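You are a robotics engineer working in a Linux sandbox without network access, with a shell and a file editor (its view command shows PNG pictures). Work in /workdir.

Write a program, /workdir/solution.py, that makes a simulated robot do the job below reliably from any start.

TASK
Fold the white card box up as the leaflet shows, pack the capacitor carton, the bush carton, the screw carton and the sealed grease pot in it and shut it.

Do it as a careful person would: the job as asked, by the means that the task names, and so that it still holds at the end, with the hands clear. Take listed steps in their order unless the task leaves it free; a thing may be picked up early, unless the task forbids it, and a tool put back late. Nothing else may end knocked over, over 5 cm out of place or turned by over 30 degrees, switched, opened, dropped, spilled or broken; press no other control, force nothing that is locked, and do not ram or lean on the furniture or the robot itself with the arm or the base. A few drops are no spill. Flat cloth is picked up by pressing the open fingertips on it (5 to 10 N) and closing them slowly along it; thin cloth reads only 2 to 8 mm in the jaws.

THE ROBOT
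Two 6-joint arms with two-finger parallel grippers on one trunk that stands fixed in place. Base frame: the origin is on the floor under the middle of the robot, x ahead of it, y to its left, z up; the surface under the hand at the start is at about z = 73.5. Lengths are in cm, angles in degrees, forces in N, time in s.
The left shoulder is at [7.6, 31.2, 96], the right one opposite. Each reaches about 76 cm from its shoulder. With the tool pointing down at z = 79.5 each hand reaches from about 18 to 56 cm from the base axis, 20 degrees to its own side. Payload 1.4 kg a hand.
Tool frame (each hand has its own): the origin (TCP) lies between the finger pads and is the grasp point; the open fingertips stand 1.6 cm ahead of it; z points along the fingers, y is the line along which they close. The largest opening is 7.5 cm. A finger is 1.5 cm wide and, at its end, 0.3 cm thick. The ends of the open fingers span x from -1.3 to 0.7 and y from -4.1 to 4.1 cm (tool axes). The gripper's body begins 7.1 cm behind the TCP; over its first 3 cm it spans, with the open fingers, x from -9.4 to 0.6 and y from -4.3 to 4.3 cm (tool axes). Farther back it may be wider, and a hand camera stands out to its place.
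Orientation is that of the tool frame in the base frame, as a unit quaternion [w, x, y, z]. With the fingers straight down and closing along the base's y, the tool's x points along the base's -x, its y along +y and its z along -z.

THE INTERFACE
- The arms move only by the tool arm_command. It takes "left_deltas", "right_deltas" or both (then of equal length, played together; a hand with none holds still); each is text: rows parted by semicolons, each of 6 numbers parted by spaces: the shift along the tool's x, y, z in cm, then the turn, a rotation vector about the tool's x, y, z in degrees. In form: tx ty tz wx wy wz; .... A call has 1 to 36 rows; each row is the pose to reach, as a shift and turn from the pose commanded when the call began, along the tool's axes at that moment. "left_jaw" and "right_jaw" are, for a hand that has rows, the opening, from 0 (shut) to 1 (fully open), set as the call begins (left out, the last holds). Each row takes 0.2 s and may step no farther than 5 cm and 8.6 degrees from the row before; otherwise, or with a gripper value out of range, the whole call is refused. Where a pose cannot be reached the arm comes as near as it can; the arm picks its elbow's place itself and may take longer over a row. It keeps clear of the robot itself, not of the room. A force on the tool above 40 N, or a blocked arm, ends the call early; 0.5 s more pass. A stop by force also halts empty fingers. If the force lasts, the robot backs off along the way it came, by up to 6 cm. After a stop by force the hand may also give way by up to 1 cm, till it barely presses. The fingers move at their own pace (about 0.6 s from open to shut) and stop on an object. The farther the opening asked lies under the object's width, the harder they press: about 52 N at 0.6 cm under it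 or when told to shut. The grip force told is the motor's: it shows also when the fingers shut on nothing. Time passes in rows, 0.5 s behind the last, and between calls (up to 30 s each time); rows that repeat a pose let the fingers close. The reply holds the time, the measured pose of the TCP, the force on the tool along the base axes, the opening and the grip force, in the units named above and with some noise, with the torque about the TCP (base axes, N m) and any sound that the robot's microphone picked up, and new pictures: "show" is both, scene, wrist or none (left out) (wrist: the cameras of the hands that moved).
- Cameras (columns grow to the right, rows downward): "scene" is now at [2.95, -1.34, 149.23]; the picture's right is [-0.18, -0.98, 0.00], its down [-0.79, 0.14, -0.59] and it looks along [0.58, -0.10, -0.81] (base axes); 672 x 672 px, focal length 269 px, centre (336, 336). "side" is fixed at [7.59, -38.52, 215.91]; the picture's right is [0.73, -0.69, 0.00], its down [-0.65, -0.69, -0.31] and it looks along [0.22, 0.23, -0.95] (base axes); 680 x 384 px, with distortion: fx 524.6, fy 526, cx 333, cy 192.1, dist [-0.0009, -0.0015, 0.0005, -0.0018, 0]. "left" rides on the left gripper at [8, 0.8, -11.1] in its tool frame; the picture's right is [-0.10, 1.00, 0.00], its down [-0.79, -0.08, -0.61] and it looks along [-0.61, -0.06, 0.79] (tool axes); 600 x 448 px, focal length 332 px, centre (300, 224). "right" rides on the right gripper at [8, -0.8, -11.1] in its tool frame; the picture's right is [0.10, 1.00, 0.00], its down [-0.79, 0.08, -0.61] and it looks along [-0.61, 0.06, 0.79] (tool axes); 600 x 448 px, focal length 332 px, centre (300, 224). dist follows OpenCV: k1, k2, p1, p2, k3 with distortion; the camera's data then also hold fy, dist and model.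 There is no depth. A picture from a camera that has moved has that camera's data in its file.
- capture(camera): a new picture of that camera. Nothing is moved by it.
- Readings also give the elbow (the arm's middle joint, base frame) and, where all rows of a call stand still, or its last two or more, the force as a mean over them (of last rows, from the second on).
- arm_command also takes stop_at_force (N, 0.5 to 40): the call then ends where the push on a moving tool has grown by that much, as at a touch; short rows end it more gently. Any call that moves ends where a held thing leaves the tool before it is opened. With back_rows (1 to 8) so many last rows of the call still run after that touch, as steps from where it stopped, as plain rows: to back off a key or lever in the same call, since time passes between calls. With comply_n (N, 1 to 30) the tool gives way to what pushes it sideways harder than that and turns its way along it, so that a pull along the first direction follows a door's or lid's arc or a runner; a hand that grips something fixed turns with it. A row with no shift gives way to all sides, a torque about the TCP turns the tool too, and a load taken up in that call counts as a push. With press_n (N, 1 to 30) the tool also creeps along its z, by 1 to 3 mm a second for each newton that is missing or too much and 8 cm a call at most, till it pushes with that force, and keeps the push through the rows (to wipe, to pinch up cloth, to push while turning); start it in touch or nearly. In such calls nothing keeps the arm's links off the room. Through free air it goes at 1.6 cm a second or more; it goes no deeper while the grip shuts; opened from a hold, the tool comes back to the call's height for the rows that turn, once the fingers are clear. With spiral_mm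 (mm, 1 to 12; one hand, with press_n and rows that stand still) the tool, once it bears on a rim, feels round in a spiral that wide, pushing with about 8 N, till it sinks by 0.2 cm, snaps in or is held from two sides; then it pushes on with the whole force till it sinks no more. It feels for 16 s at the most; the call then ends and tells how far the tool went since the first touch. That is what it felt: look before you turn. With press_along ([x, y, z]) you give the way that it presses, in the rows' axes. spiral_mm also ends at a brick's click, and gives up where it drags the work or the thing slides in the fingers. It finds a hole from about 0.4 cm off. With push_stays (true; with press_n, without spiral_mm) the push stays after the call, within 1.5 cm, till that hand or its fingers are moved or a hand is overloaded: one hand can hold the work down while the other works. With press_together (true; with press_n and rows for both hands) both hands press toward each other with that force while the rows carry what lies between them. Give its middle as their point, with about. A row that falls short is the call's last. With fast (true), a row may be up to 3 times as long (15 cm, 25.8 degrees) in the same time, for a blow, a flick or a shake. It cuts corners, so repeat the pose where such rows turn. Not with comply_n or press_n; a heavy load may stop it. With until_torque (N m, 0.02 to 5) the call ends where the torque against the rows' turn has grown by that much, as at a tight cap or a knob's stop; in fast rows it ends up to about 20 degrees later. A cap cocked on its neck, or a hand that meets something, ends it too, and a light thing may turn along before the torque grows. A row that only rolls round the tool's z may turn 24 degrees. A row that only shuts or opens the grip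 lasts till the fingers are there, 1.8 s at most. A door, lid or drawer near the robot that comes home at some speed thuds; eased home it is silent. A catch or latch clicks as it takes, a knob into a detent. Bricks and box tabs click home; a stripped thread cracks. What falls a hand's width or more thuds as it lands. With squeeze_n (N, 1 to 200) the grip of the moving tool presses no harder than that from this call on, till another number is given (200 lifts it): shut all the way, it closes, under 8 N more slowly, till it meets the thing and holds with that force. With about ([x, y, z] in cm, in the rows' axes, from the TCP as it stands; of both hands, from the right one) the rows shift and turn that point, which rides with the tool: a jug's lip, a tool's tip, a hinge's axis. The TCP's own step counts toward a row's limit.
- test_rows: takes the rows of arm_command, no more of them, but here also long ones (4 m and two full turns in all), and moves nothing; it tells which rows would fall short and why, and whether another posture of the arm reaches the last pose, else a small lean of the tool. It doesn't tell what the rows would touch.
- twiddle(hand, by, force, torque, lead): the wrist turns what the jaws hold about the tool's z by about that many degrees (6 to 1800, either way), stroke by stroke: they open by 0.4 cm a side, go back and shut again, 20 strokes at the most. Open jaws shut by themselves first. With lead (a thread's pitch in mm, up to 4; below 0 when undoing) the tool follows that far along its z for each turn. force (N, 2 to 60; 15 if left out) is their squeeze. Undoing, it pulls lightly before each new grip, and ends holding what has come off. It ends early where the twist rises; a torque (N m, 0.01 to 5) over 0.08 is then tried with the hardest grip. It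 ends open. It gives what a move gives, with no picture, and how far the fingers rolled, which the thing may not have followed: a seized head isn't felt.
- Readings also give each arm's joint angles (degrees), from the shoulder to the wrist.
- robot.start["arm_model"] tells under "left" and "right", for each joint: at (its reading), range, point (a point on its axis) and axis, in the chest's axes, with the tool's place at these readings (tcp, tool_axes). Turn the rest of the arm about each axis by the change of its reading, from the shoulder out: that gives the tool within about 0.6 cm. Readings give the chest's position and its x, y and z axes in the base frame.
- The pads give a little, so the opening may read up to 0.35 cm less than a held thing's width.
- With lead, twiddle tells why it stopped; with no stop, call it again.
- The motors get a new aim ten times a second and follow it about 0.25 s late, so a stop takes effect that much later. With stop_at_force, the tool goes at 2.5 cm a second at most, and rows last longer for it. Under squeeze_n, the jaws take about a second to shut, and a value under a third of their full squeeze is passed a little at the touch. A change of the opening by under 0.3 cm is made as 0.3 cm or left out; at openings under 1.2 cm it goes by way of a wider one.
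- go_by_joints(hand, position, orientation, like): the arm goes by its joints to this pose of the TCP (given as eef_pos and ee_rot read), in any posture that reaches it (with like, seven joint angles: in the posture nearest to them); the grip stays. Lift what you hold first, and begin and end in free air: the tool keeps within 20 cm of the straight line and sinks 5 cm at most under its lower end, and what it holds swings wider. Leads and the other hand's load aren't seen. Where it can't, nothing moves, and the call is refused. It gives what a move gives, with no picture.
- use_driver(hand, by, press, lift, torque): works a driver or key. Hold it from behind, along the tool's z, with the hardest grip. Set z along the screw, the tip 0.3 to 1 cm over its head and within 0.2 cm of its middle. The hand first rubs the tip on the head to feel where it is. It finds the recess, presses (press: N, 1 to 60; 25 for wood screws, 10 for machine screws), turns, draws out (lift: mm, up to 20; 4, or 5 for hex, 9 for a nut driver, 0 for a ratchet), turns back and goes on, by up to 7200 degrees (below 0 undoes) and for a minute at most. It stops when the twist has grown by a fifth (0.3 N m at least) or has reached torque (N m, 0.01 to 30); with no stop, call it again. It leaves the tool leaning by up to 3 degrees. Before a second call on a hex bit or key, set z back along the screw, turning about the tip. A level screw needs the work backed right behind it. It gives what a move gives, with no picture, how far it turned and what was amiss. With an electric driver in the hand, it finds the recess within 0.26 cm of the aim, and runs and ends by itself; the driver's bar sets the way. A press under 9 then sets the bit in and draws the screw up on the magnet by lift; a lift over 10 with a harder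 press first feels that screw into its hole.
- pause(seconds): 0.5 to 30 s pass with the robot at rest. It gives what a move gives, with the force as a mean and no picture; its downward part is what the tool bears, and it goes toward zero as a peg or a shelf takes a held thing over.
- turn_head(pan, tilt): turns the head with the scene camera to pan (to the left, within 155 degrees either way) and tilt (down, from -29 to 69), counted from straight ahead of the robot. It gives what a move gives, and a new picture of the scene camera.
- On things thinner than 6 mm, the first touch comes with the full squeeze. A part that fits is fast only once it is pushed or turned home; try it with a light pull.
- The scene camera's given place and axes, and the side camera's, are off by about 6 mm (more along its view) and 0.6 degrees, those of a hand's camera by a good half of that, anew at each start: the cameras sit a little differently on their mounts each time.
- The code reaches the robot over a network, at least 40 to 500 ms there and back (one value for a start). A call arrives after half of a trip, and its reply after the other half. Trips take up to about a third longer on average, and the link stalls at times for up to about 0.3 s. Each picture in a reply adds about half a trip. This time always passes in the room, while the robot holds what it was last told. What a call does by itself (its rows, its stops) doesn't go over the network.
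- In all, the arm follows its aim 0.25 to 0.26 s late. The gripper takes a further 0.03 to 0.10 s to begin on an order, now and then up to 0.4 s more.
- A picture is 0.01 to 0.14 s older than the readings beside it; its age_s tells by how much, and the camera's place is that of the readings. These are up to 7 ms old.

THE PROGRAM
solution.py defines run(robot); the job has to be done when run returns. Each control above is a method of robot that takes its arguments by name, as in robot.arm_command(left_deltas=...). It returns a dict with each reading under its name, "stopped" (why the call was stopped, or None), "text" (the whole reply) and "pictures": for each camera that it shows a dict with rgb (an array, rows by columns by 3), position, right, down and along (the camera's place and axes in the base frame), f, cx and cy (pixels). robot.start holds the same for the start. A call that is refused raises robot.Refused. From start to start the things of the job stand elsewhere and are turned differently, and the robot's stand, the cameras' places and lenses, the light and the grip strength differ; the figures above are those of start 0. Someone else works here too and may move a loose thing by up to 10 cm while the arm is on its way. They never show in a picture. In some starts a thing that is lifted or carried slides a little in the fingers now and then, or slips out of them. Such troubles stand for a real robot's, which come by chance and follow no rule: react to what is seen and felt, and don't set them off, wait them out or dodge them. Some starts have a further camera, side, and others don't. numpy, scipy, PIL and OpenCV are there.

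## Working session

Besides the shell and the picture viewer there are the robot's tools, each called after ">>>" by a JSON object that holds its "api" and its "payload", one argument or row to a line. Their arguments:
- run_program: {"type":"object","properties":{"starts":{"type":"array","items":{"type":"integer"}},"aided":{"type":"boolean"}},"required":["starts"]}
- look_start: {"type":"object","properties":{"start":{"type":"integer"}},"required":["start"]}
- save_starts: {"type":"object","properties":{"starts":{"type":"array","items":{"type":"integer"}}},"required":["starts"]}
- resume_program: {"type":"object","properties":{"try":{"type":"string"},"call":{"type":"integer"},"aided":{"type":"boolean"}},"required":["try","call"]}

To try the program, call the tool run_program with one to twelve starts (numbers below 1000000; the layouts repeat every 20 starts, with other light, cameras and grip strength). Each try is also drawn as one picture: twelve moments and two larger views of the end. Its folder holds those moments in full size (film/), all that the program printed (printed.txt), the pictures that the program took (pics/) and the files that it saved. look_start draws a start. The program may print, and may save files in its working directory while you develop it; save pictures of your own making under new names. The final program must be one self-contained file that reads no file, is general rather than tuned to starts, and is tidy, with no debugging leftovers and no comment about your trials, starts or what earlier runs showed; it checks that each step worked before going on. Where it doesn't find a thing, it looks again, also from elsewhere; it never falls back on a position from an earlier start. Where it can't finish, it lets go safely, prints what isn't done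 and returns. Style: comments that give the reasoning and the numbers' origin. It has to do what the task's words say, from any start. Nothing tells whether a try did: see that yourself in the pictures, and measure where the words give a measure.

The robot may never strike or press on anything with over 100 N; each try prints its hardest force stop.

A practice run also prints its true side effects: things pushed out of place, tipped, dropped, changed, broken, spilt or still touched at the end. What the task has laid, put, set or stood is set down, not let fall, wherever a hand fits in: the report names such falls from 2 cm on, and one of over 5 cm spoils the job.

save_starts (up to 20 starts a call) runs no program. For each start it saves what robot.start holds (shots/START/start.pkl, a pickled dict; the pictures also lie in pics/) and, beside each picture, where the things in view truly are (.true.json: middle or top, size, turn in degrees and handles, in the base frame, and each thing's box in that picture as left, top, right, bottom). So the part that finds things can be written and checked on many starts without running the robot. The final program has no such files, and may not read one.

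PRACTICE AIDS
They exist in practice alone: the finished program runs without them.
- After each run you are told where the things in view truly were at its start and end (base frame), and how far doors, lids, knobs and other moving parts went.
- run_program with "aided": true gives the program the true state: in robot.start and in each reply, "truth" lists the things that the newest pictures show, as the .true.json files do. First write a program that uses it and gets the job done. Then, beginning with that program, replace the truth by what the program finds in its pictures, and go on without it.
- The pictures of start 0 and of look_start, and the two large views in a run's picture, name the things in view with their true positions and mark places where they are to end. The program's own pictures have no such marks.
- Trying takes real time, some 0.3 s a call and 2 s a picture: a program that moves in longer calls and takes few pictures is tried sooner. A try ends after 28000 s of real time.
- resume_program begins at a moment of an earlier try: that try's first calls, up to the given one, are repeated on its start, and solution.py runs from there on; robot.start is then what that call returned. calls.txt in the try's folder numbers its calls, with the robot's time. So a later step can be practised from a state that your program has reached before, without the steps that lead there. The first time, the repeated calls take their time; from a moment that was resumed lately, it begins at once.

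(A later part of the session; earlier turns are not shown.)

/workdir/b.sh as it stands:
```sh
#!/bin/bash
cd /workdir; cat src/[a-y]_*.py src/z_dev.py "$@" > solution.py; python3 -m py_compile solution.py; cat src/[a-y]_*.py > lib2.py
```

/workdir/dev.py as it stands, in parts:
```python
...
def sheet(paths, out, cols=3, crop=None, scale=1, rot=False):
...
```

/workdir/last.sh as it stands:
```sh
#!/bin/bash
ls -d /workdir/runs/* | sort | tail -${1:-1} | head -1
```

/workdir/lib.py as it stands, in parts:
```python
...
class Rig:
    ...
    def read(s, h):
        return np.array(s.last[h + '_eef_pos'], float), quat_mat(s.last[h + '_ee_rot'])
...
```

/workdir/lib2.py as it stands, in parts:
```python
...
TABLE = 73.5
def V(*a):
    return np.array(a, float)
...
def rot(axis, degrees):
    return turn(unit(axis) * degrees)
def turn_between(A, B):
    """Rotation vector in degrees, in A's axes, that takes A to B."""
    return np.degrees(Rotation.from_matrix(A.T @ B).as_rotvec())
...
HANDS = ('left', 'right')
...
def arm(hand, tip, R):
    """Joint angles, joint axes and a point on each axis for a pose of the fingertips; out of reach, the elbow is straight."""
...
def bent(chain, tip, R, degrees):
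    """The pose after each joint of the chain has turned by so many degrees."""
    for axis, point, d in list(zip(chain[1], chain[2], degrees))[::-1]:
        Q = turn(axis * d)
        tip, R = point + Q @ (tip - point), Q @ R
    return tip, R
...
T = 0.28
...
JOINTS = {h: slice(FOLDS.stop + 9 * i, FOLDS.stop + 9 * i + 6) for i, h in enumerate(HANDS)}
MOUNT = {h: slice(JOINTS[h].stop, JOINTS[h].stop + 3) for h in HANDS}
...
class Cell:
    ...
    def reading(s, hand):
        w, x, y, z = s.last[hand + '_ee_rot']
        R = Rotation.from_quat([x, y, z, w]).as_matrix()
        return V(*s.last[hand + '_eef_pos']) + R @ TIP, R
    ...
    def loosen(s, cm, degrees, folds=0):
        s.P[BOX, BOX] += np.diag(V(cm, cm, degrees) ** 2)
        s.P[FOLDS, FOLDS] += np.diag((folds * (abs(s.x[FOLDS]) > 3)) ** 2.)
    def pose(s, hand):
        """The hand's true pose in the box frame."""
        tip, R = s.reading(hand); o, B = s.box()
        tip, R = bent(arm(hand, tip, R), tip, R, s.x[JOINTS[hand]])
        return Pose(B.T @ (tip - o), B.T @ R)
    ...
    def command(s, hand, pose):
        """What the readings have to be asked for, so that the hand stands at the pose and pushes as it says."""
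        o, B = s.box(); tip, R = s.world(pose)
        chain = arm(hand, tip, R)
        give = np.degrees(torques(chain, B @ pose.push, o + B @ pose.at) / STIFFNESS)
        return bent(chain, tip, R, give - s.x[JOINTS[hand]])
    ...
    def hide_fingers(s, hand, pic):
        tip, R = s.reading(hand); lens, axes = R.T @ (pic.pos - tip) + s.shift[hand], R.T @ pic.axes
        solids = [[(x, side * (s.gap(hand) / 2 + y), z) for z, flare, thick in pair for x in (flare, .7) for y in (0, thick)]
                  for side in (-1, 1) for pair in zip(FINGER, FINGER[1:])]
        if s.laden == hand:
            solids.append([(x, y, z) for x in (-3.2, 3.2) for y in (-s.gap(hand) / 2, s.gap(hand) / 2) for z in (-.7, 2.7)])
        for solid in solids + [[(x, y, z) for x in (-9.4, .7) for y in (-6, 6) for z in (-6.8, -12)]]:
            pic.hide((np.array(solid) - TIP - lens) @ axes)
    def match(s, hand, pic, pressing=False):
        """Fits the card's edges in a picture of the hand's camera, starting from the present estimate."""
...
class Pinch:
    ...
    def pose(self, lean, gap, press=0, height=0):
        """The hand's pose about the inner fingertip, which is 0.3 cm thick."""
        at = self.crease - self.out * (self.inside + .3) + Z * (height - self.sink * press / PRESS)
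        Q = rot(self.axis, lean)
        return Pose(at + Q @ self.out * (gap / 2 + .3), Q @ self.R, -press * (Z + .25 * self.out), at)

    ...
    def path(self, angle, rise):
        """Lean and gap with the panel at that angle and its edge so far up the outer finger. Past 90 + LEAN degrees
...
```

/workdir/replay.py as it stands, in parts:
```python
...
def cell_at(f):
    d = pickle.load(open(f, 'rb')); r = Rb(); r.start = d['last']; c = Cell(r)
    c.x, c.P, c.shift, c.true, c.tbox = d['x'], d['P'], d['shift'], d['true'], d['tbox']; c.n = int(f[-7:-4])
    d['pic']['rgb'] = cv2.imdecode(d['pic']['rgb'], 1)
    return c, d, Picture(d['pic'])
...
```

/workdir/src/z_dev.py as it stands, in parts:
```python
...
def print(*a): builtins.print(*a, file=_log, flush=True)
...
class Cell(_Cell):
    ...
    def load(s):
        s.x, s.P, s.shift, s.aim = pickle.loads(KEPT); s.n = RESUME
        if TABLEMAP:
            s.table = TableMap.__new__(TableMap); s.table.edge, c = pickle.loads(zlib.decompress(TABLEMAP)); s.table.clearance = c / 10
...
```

View /workdir/tmp/a.png

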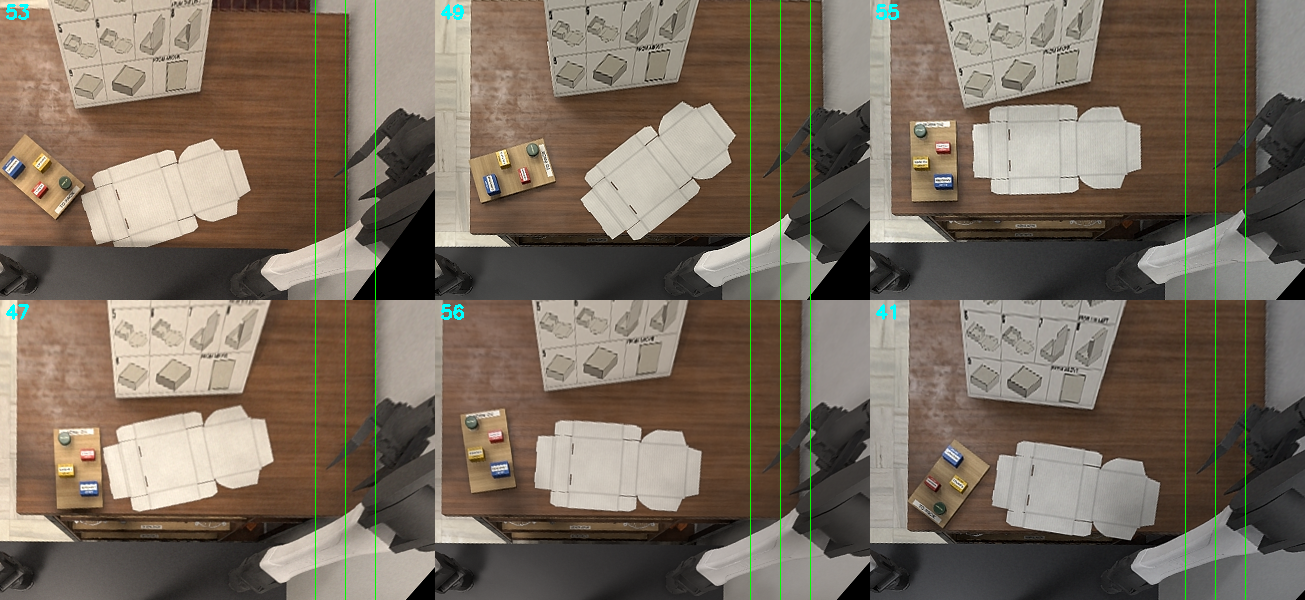

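```bash
cd /workdir; sed -n '84,93p' runs/084_start58/calls.txt | tr '\n' ';'; ls runs/084_start58/film | tr '\n' ' '; python3 - <<'E'
import sys; sys.path.append('/workdir')
import dev,glob
from PIL import Image
import numpy as np
fs=sorted(glob.glob('runs/084_start58/film/*.png'))[9:11]
print(Image.open(fs[0]).size)
ims=[np.array(Image.open(f).convert('RGB').crop((170,90,470,290)).resize((600,400))) for f in fs]+[np.array(Image.open(f).convert('RGB')) for f in ['runs/084_start58/v082.jpg','runs/084_start58/v084.jpg'] if glob.glob(f)]
dev.sheet(ims,'tmp/a.png',cols=2,scale=.8)
E
sed -n '/^78 place/,/^96/p' runs/084_start58/log.txt | grep '!' | cut -c1-300
```

```text
84 154.2 s capture;85 156.2 s arm_command;86 159.3 s arm_command;87 163.5 s arm_command;88 165.9 s arm_command;89 168.8 s arm_command;90 168.9 s capture;91 170.9 s arm_command;92 171.0 s capture;93 175.4 s arm_command;00_0s.png 01_15s.png 02_36s.png 03_49s.png 04_66s.png 05_83s.png 06_101s.png 07_121s.png 08_143s.png 09_164s.png 10_178s.png 11_194s.png (640, 400)
   ! 88  ['right hand out of reach, approached as far as the arm can: row 6 (row 6: joint 4 at its end (1 is at the shoulder); short by 1.5 cm and 0.0 degrees)']
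   ! 91  ['heard: thud']
```

View /workdir/tmp/a.png

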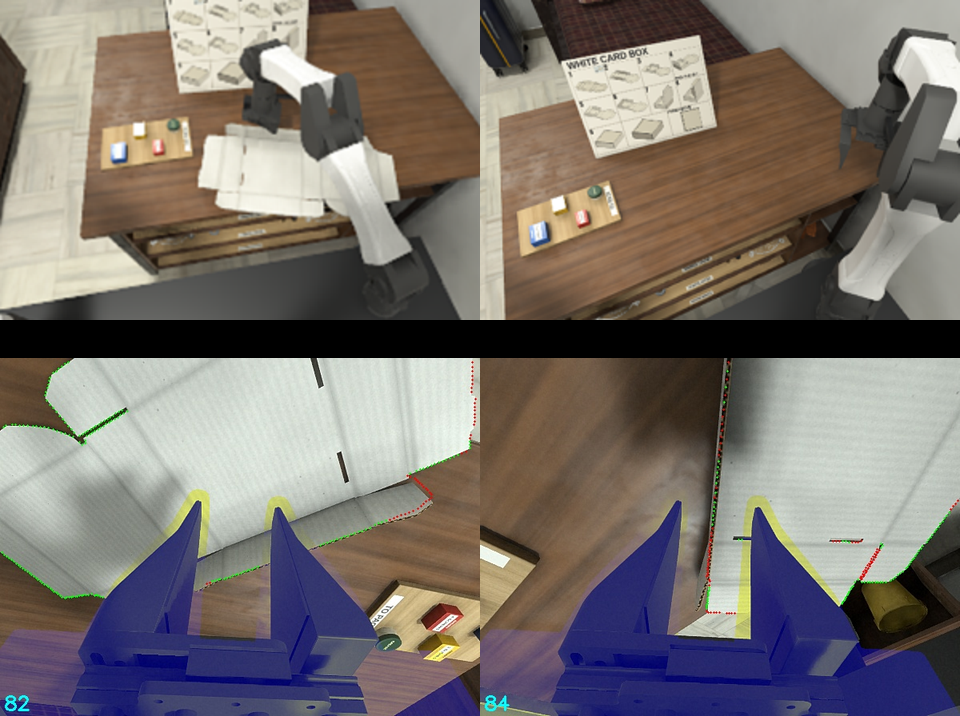

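```bash
cd /workdir; cat > exp/o1.py <<'E'
def run(robot):
    def go(rows):
        o = robot.arm_command(right_deltas=rows); print(rows[:60], '->', o['right_eef_pos'], o['stopped'], [l for l in o['text'].split('\n') if 'reach' in l], o['clock'])
    print(robot.start['right_eef_pos'])
    go('; '.join('0 0 %d 0 0 0' % -z for z in (3, 6, 9, 12, 15, 18, 21, 24, 21, 18, 15, 12, 9, 6, 3, 0)))
    go('0 0 0 0 0 0')
    go('0 0 1 0 0 0')
    go('0 0 4 0 0 0')
    go('; '.join('%d 0 0 0 0 0' % -z for z in range(2, 36, 2)))
    go('0 0 0 0 0 0')
    go('1 0 0 0 0 0')
    go('4 0 0 0 0 0')
E
./b.sh exp/o1.py; python3 - <<'E'
import sys; sys.path.append('/workdir')
import dev,glob
dev.sheet(['runs/084_start59/v%03d.jpg'%n for n in (4,15,18,29,43,74)],'tmp/a.png',cols=3,scale=.7)
E
```

```text
(no output)
```

>>> {"api": "run_program", "payload": {
  "starts": [59],
  "aided": true
}}

```text
start 59: the program ran to its end; ended at 8 s after 8 calls; force stops 0; side effects: none; picture: runs/085_start59/film.png
truly, at the start (base frame, cm): white card box middle [50.0, -22.2, 73.6], turned -178.0 degrees; capacitor carton middle [59.8, 15.7, 75.8], turned -100.0 degrees; white card box inside top [50.0, -22.4, 73.8], turned -178.0 degrees; bush carton middle [52.6, 9.9, 75.7], turned -100.0 degrees; screw carton middle [49.0, 17.7, 75.6], turned -100.0 degrees; sealed grease pot middle [42.8, 11.7, 75.7], turned -100.0 degrees; white card box right side middle [38.2, -22.6, 73.6], turned to 0.0 degrees (shut 90.0, open 0.0); white card box right front ear middle [37.8, -11.4, 73.6], turned to -0.0 degrees (shut 90.0, open 0.0); white card box right back ear middle [38.6, -33.9, 73.6], turned to 0.0 degrees (shut 90.0, open 0.0); white card box front wall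 middle [49.6, -10.9, 73.6], turned to -0.0 degrees (shut 90.0, open 0.0); white card box wall top middle [49.5, -7.9, 73.6], turned to -0.0 degrees (shut 90.0, open 0.0); white card box inner wall middle [49.4, -5.0, 73.6], turned to -0.0 degrees (shut 90.0, open 0.0); white card box back wall middle [50.4, -33.6, 73.6], turned to -0.0 degrees (shut 90.0, open 0.0); white card box right lid wing middle [40.0, -45.1, 73.6], turned to 0.0 degrees (shut 90.0, open 0.0); white card box left side middle [61.8, -21.8, 73.6], turned to 0.0 degrees (shut 90.0, open 0.0); white card box left front ear middle [61.4, -10.6, 73.6], turned to -0.0 degrees (shut 90.0, open 0.0)
truly, at the end (base frame, cm): white card box middle [50.0, -22.2, 73.6], turned -178.0 degrees; capacitor carton middle [59.8, 15.7, 75.8], turned -100.0 degrees; white card box inside top [50.0, -22.4, 73.8], turned -178.0 degrees; bush carton middle [52.6, 9.9, 75.7], turned -100.0 degrees; screw carton middle [49.0, 17.7, 75.6], turned -100.0 degrees; sealed grease pot middle [42.8, 11.7, 75.7], turned -100.0 degrees; white card box right side middle [38.2, -22.6, 73.6], turned to 0.0 degrees (shut 90.0, open 0.0); white card box right front ear middle [37.8, -11.4, 73.6], turned to -0.0 degrees (shut 90.0, open 0.0); white card box front wall middle [49.6, -10.9, 73.6], turned to -0.0 degrees (shut 90.0, open 0.0); white card box wall top middle [49.5, -7.9, 73.6], turned to -0.0 degrees (shut 90.0, open 0.0); white card box right back ear middle [38.6, -33.9, 73.6], turned to 0.0 degrees (shut 90.0, open 0.0); white card box inner wall middle [49.4, -5.0, 73.6], turned to -0.0 degrees (shut 90.0, open 0.0); white card box back wall middle [50.4, -33.6, 73.6], turned to -0.0 degrees (shut 90.0, open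 0.0); white card box left side middle [61.8, -21.8, 73.6], turned to 0.0 degrees (shut 90.0, open 0.0); white card box left front ear middle [61.4, -10.6, 73.6], turned to -0.0 degrees (shut 90.0, open 0.0); white card box right lid wing middle [40.0, -45.1, 73.6], turned to 0.0 degrees (shut 90.0, open 0.0)
truly, parts that move: white card box right side turns from 90 (shut) to 0 (open) degrees: 0 at the start, 0 to 0 on the way, 0 at the end; white card box right front ear turns from 90 (shut) to 0 (open) degrees: -0 at the start, -0 to -0 on the way, -0 at the end; white card box right back ear turns from 90 (shut) to 0 (open) degrees: 0 at the start, 0 to 0 on the way, 0 at the end; white card box front wall turns from 90 (shut) to 0 (open) degrees: -0 at the start, -0 to -0 on the way, -0 at the end; white card box wall top turns from 90 (shut) to 0 (open) degrees: -0 at the start, -0 to -0 on the way, -0 at the end; white card box inner wall turns from 90 (shut) to 0 (open) degrees: -0 at the start, -0 to -0 on the way, -0 at the end; white card box back wall turns from 90 (shut) to 0 (open) degrees: -0 at the start, -0 to -0 on the way, -0 at the end; white card box right lid wing turns from 90 (shut) to 0 (open) degrees: 0 at the start, 0 to 0 on the way, 0 at the end
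```

```bash
cd /workdir; cat $(./last.sh)/log.txt | cut -c1-420
```

```text
[29.12, -16.43, 99.77]
0 0 -3 0 0 0; 0 0 -6 0 0 0; 0 0 -9 0 0 0; 0 0 -12 0 0 0; 0 0 -> [30.58, -15.81, 103.18] None ['right hand out of reach, approached as far as the arm can: row 2 (row 2: joint 4 at its end (1 is at the shoulder); short by 2.4 cm and 0.0 degrees)'] 1.0
0 0 0 0 0 0 -> [30.59, -15.81, 103.19] None [] 1.8
0 0 1 0 0 0 -> [29.62, -16.25, 102.24] None [] 2.6
0 0 4 0 0 0 -> [29.1, -16.46, 98.31] None [] 3.4
-2 0 0 0 0 0; -4 0 0 0 0 0; -6 0 0 0 0 0; -8 0 0 0 0 0; -10  -> [45.39, -15.43, 98.03] None ['right hand out of reach, approached as far as the arm can: row 7 (row 7: joint 4 at its end (1 is at the shoulder); short by 0.9 cm and 0.0 degrees)'] 5.5
0 0 0 0 0 0 -> [45.38, -15.43, 98.05] None [] 6.4
1 0 0 0 0 0 -> [43.37, -15.82, 98.01] None [] 7.2
4 0 0 0 0 0 -> [37.35, -16.47, 98.33] None [] 8.0
```

View /workdir/tmp/a.png

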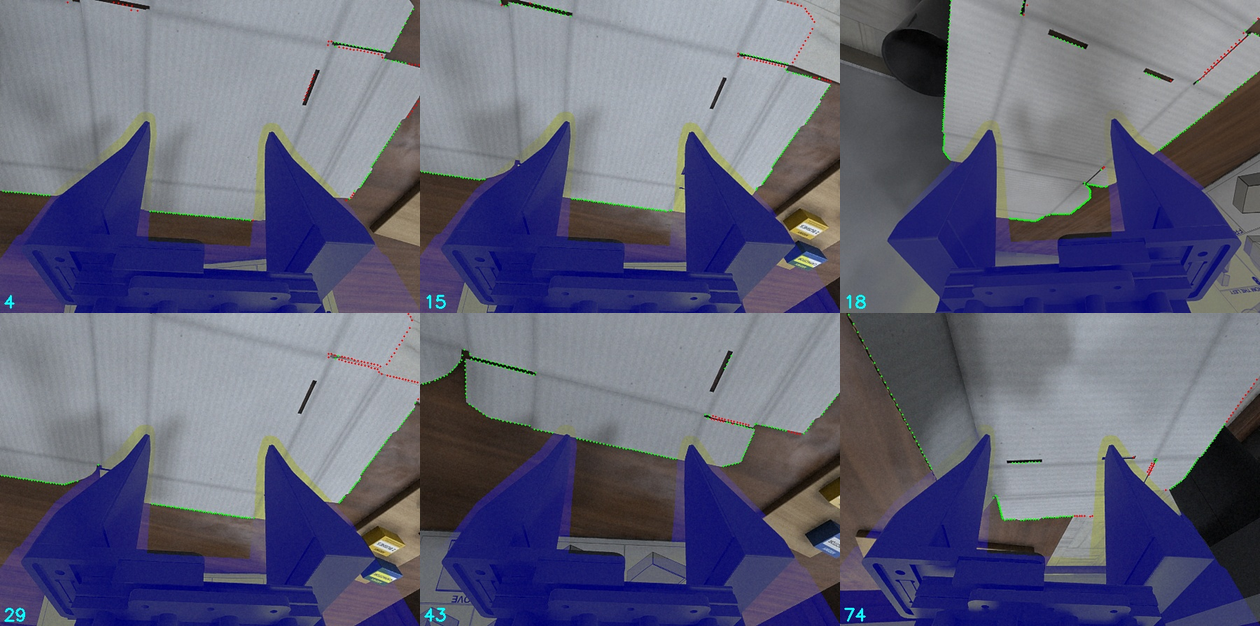

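```bash
cd /workdir
cat > tmp/jo.py <<'E'
import sys; sys.argv=sys.argv[:1]+['084_start59']+sys.argv[1:]
exec(open('/workdir/replay.py').read().split("if __name__")[0])
def joint_fit(run, hand, maxn=330, prior=(2,2,2,3,3,3)):
    x=P=None
    for f in sorted(glob.glob('/workdir/runs/'+run+'/s[0-9]*.pkl')):
        c,d,pic=cell_at(f)
        if d['hand']!=hand or c.n>maxn or c.tbox is None: continue
        c.hide_fingers(hand,pic); m=c.match(hand,pic)
        if m['share']<.7: continue
        est=m['x'].copy()
        # camera pose relative to box is trusted; express as tip pose with the true box
        c.x=m['x']; p=c.pose(hand); tb=c.tbox.copy(); B=rot(Z,tb[2]); o=V(*tb[:2],TABLE)
        yield c.n, c.reading(hand), (o+B@p.tip, B@p.R), est[JOINTS[hand]], est[MOUNT[hand]], est[:3]-tb
from scipy.optimize import least_squares
for run in sys.argv[2:]:
  for hand in ('right',):
    D=list(joint_fit(run,hand))[:14]
    def res(q):
        r=[]
        for n,(t,R),(tt,Rt),*_ in D:
            a,b=bent(arm(hand,t,R),t,R,q[:6]); r+=list((a-tt+V(*q[6:8],0))/V(.25,.25,.1))+list((Rt@turn_between(Rt,b))/V(.4,.4,.8))
        return np.r_[r,q[:6]/5,q[6:]/.05]
    s=least_squares(res,np.zeros(8)); print(run,hand,len(D),'true q',s.x[:6],'rms %.2f'%np.sqrt((s.fun**2).mean()),'| est',D[-1][3],'e',D[-1][5][:2])
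E
python3 tmp/jo.py 084_start59 084_start58 084_start55 084_start53 084_start49 084_start46 084_start41 084_start40 084_start42 084_start47 084_start48 084_start56
```

```text
084_start59 right 7 true q [-1.71  3.58 -4.91  6.82 -1.63 -0.26] rms 2.07 | est [-0.42  0.28  0.49  5.6  -1.93  1.33] e [-1.47  1.7 ]
084_start58 right 10 true q [ 0.26 -1.99  3.03 -3.11  0.25  1.6 ] rms 0.56 | est [ 1.15 -0.22 -0.07 -2.1   0.23  1.03] e [0.82 0.68]
084_start55 right 14 true q [ 0.49 -2.7   3.84 -5.08 -0.62 -2.3 ] rms 1.25 | est [ 0.85 -0.2  -0.4  -3.76 -0.56 -3.  ] e [1.79 0.89]
084_start53 right 14 true q [-0.3  -2.16  2.8  -3.31 -1.2   1.27] rms 0.84 | est [ 0.8  -0.25 -0.3  -2.4  -1.17  1.52] e [1.05 1.27]
084_start49 right 14 true q [ 1.81 -1.47  1.77 -2.24  3.3  -0.34] rms 0.58 | est [ 1.57 -0.26 -0.16 -1.69  3.29 -1.13] e [0.83 0.08]
084_start46 right 14 true q [ 0.02  1.54 -2.3   3.19  1.01 -1.  ] rms 0.65 | est [-1.01  0.32 -0.19  2.48  0.97 -0.31] e [-0.67 -0.69]
084_start41 right 14 true q [ 0.27  2.13 -3.21  4.14  1.83 -0.83] rms 0.77 | est [-0.91  0.35 -0.21  3.09  1.81 -0.28] e [-1.01 -0.93]
084_start40 right 14 true q [-0.49 -0.46  0.9  -1.44 -1.7  -1.39] rms 0.71 | est [ 0.32  0.11 -0.3  -1.02 -1.5  -1.19] e [0.11 0.79]
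084_start42 right 14 true q [ 0.42 -0.5   0.45 -0.51  1.56  2.45] rms 0.43 | est [ 0.62 -0.06 -0.34 -0.38  1.64  2.57] e [0.39 0.35]
084_start47 right 14 true q [-0.39  0.86 -1.43  2.06  0.28 -0.28] rms 0.48 | est [-0.55  0.04 -0.11  1.57  0.27 -0.2 ] e [-0.53 -0.23]
084_start48 right 14 true q [-0.65 -0.78  1.   -1.01 -0.73  1.89] rms 0.36 | est [-0.04 -0.19  0.05 -0.74 -0.63  1.83] e [0.27 0.55]
084_start56 right 14 true q [-0.34  1.49 -2.12  3.16  0.92 -0.88] rms 0.69 | est [-1.91  0.37 -0.21  2.48  0.97  0.18] e [-0.57 -1.16]
```

```bash
cd /workdir; cat > tmp/jo2.py <<'E'
import sys; sys.argv=sys.argv[:1]+['084_start59']+sys.argv[1:]
exec(open('/workdir/replay.py').read().split("if __name__")[0])
out={}
for run in sorted(glob.glob('/workdir/runs/08[34]_start*')):
    rows={'left':[],'right':[]}
    for f in sorted(glob.glob(run+'/s[0-9]*.pkl')):
        c,d,pic=cell_at(f); hand=d['hand']
        if c.tbox is None: continue
        c.hide_fingers(hand,pic); c.loosen(1,3)
        c.P[JOINTS[hand],JOINTS[hand]]+=np.eye(6)*1.0; c.P[MOUNT[hand],:]=0; c.P[:,MOUNT[hand]]=0
        m=c.match(hand,pic)
        if m['share']<.7 or m['good']<80: continue
        pos,axes,_=m['view']; tb=c.tbox; B=rot(Z,tb[2]); o=V(*tb[:2],TABLE)
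        t,R=c.reading(hand); lens=R.T@(pic.pos-t)+c.shift[hand]; ax=R.T@pic.axes
        Rt=B@axes@ax.T; tt=o+B@pos-Rt@lens
        rows[hand].append((c.n,t,R,tt,Rt,m['good']))
    out[run.split('/')[-1]]=rows
pickle.dump(out,open('/workdir/tmp/poses.pkl','wb'))
E
time python3 tmp/jo2.py; cat > tmp/jo3.py <<'E'
exec(open('/workdir/lib2.py').read()); import pickle
np.set_printoptions(precision=1,suppress=True,linewidth=200,floatmode='fixed')
D=pickle.load(open('/workdir/tmp/poses.pkl','rb'))
for run in ('084_start55',):
    for n,t,R,tt,Rt,g in D[run]['right'][::2]:
        print(n,t-Z*TABLE,arm('right',t,R)[0].round().astype(int),'dt',tt-t,'dR',R@turn_between(R,Rt))
for run in D:
    for h in HANDS:
        if len(D[run][h])>2:
            e=np.array([[*(tt-t),*(R@turn_between(R,Rt))] for n,t,R,tt,Rt,g in D[run][h]]); 
            if h=='right': print(run,h,len(e),e.mean(0),e.std(0))
E
python3 tmp/jo3.py
```

```text
5 [ 46.2 -12.2  10.3] [24 54 55 71 90  0] dt [-0.1  0.5 -0.0] dR [ 2.1 -3.5  3.1]
16 [ 37.2 -21.2  12.1] [16 30 93 62 90  2] dt [ 0.1  0.2 -0.1] dR [ 2.1 -3.7  2.7]
37 [ 41.7 -20.4   7.0] [ 17  34  97  52  81 -75] dt [0.2 0.6 0.1] dR [ 1.9 -4.4  2.5]
47 [ 51.6 -19.2   7.1] [ 15  57  56  70  81 -77] dt [0.3 0.7 0.2] dR [ 1.6 -4.5  3.2]
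67 [ 40.4 -20.5   7.0] [ 18  31 101  50  81 -75] dt [0.3 0.5 0.2] dR [ 1.9 -4.4  2.4]
106 [ 40.5 -19.0   7.1] [ 18  30 103  43  78 -53] dt [0.3 0.6 0.2] dR [ 1.6 -4.7  2.3]
123 [ 31.7 -16.6   7.1] [ 27  15 124  34  80 -43] dt [-0.0  0.7  0.3] dR [ 2.1 -4.3  2.9]
143 [ 41.5 -19.1   7.0] [ 17  31 101  44  78 -53] dt [0.2 0.5 0.3] dR [ 1.5 -4.7  2.9]
168 [ 42.4 -19.3   6.0] [ 17  31 104  38  79 -54] dt [0.5 0.8 0.2] dR [ 1.3 -4.5  2.8]
183 [ 30.7 -33.0   7.6] [-17  12 129  44  90  76] dt [-0.3  0.0  0.3] dR [-0.4 -4.6  2.6]
202 [30.9 -9.3  7.4] [ 37  19 118  35  74 -48] dt [-0.0  0.8  0.5] dR [ 3.3 -3.8  3.0]
218 [ 34.7 -29.5  10.2] [  1  24 106  54  90   3] dt [-0.0  0.0 -0.1] dR [ 1.0 -4.5  2.7]
220 [ 34.7 -29.5  10.2] [  1  24 106  54  90   3] dt [-0.0  0.0 -0.1] dR [ 1.0 -4.5  2.7]
223 [ 35.2 -13.1  10.1] [30 34 91 59 90  3] dt [-0.1  0.7 -0.1] dR [ 2.8 -3.1  2.9]
227 [39.4 -5.6  6.7] [35 42 83 51 96 38] dt [-0.5  0.9  0.2] dR [ 2.2 -3.1  2.8]
243 [ 38.7 -15.5   6.9] [ 24  32 100  44  96  27] dt [-0.3  0.4  0.3] dR [ 1.8 -3.0  3.5]
255 [39.4 -6.1  7.1] [34 41 84 50 96 37] dt [-0.8  0.9  0.3] dR [ 2.4 -3.2  3.2]
273 [39.4 -6.7  7.1] [34 40 85 50 96 36] dt [-0.7  0.8  0.3] dR [ 2.3 -3.1  3.1]
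284 [ 50.2 -22.2   8.0] [ 15  59  52  77  89 -72] dt [0.0 0.6 0.1] dR [ 1.5 -4.4  2.8]
294 [ 37.2 -23.6   8.5] [ -1  32 102  51  68   1] dt [-0.0 -0.2 -0.2] dR [ 0.8 -5.7  2.3]
376 [ 41.3 -45.1   7.1] [-25  36  94  51 100  68] dt [-0.3 -0.3  0.3] dR [-0.6 -3.8  3.1]
394 [ 48.9 -45.2   7.1] [-21  52  64  65 100  73] dt [-0.2 -0.3  0.3] dR [-0.4 -3.9  3.1]
422 [ 38.3 -44.8   6.9] [-21  27 107  43 110  73] dt [-0.5 -0.2  0.3] dR [-0.6 -3.4  2.2]
434 [ 29.2 -44.1   6.9] [-27  11 131  34 109  67] dt [-0.3 -0.3  0.3] dR [-0.8 -3.4  3.0]
461 [ 39.9 -44.8   5.7] [-21  27 111  35 109  74] dt [-0.4 -0.2  0.5] dR [-0.7 -3.6  2.8]
471 [ 39.4 -42.9   6.7] [-20  32 101  42  86 -20] dt [-0.1 -0.5  0.3] dR [-1.0 -4.4  3.0]
489 [ 39.9 -50.6   7.1] [-30  39  88  49  85 -30] dt [-0.3 -1.0  0.2] dR [-1.6 -4.3  2.9]
502 [ 36.4 -38.3  23.1] [-16  24  75  85  90   3] dt [-0.3 -0.4 -0.1] dR [-0.5 -4.7  2.3]
522 [ 33.6 -12.1  12.0] [33 31 91 63 90  3] dt [-0.1  0.8 -0.2] dR [ 2.8 -3.2  2.5]
083_start40 right 30 [-0.0  0.1  0.1  2.1 -0.6  0.7] [0.2 0.2 0.2 0.3 0.7 0.3]
083_start41 right 43 [-0.0 -0.6 -0.2 -2.8  2.5  0.9] [0.2 0.4 0.2 0.8 0.7 0.3]
083_start43 right 53 [-0.2  0.2  0.2  2.2 -4.1 -5.1] [0.3 0.8 0.2 1.8 1.3 0.3]
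083_start46 right 45 [-0.1 -0.4 -0.1 -1.8  2.1  1.0] [0.2 0.4 0.2 0.8 0.5 0.3]
083_start49 right 50 [-0.1  0.0  0.1 -3.0 -2.1  1.7] [0.3 0.3 0.1 0.8 1.4 0.4]
083_start52 right 57 [-0.2 -0.2 -0.3  0.0  4.4  1.6] [0.2 1.1 0.3 2.3 0.6 0.3]
083_start55 right 49 [-0.1  0.1  0.2  0.7 -4.2  2.7] [0.3 0.6 0.2 1.5 0.5 0.3]
083_start57 right 56 [ 0.0 -0.1  0.1 -1.2 -0.1 -0.1] [0.1 0.2 0.1 0.3 0.5 0.3]
084_start40 right 48 [-0.0  0.1  0.0  2.1 -0.8  0.8] [0.1 0.2 0.1 0.3 0.7 0.3]
084_start41 right 62 [-0.0 -0.3 -0.2 -2.1  2.9  0.9] [0.2 0.7 0.2 1.5 0.9 0.3]
084_start42 right 58 [-0.1 -0.0  0.1 -1.3 -0.5 -2.0] [0.2 0.2 0.1 0.4 0.6 0.4]
084_start46 right 60 [-0.1 -0.2 -0.1 -1.3  2.3  1.0] [0.2 0.7 0.1 1.1 0.6 0.3]
084_start47 right 56 [ 0.0 -0.1 -0.0 -0.3  1.6  0.0] [0.1 0.6 0.1 1.2 0.4 0.3]
084_start48 right 53 [-0.1 -0.0  0.1  1.1 -0.6 -2.3] [0.2 0.1 0.1 0.3 0.8 0.4]
084_start49 right 56 [-0.0  0.1  0.1 -2.9 -2.3  1.9] [0.3 0.3 0.2 0.8 1.4 0.4]
084_start53 right 62 [-0.1  0.1  0.2  1.7 -2.6 -1.1] [0.2 0.3 0.1 0.8 0.7 0.3]
084_start55 right 58 [-0.2  0.2  0.1  1.0 -4.0  2.8] [0.3 0.6 0.2 1.4 0.6 0.3]
084_start56 right 55 [-0.1 -0.1 -0.1 -1.0  2.4  0.5] [0.2 0.8 0.1 1.2 0.4 0.4]
084_start58 right 9 [ 0.0  0.2  0.1  0.4 -2.4 -1.4] [0.1 0.1 0.1 0.3 0.1 0.3]
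084_start59 right 8 [-0.5 -1.0 -0.3  0.2  6.4 -1.2] [0.3 0.7 0.2 0.4 1.2 0.4]
real	3m55.623s
user	4m28.760s
sys	0m1.226s
```

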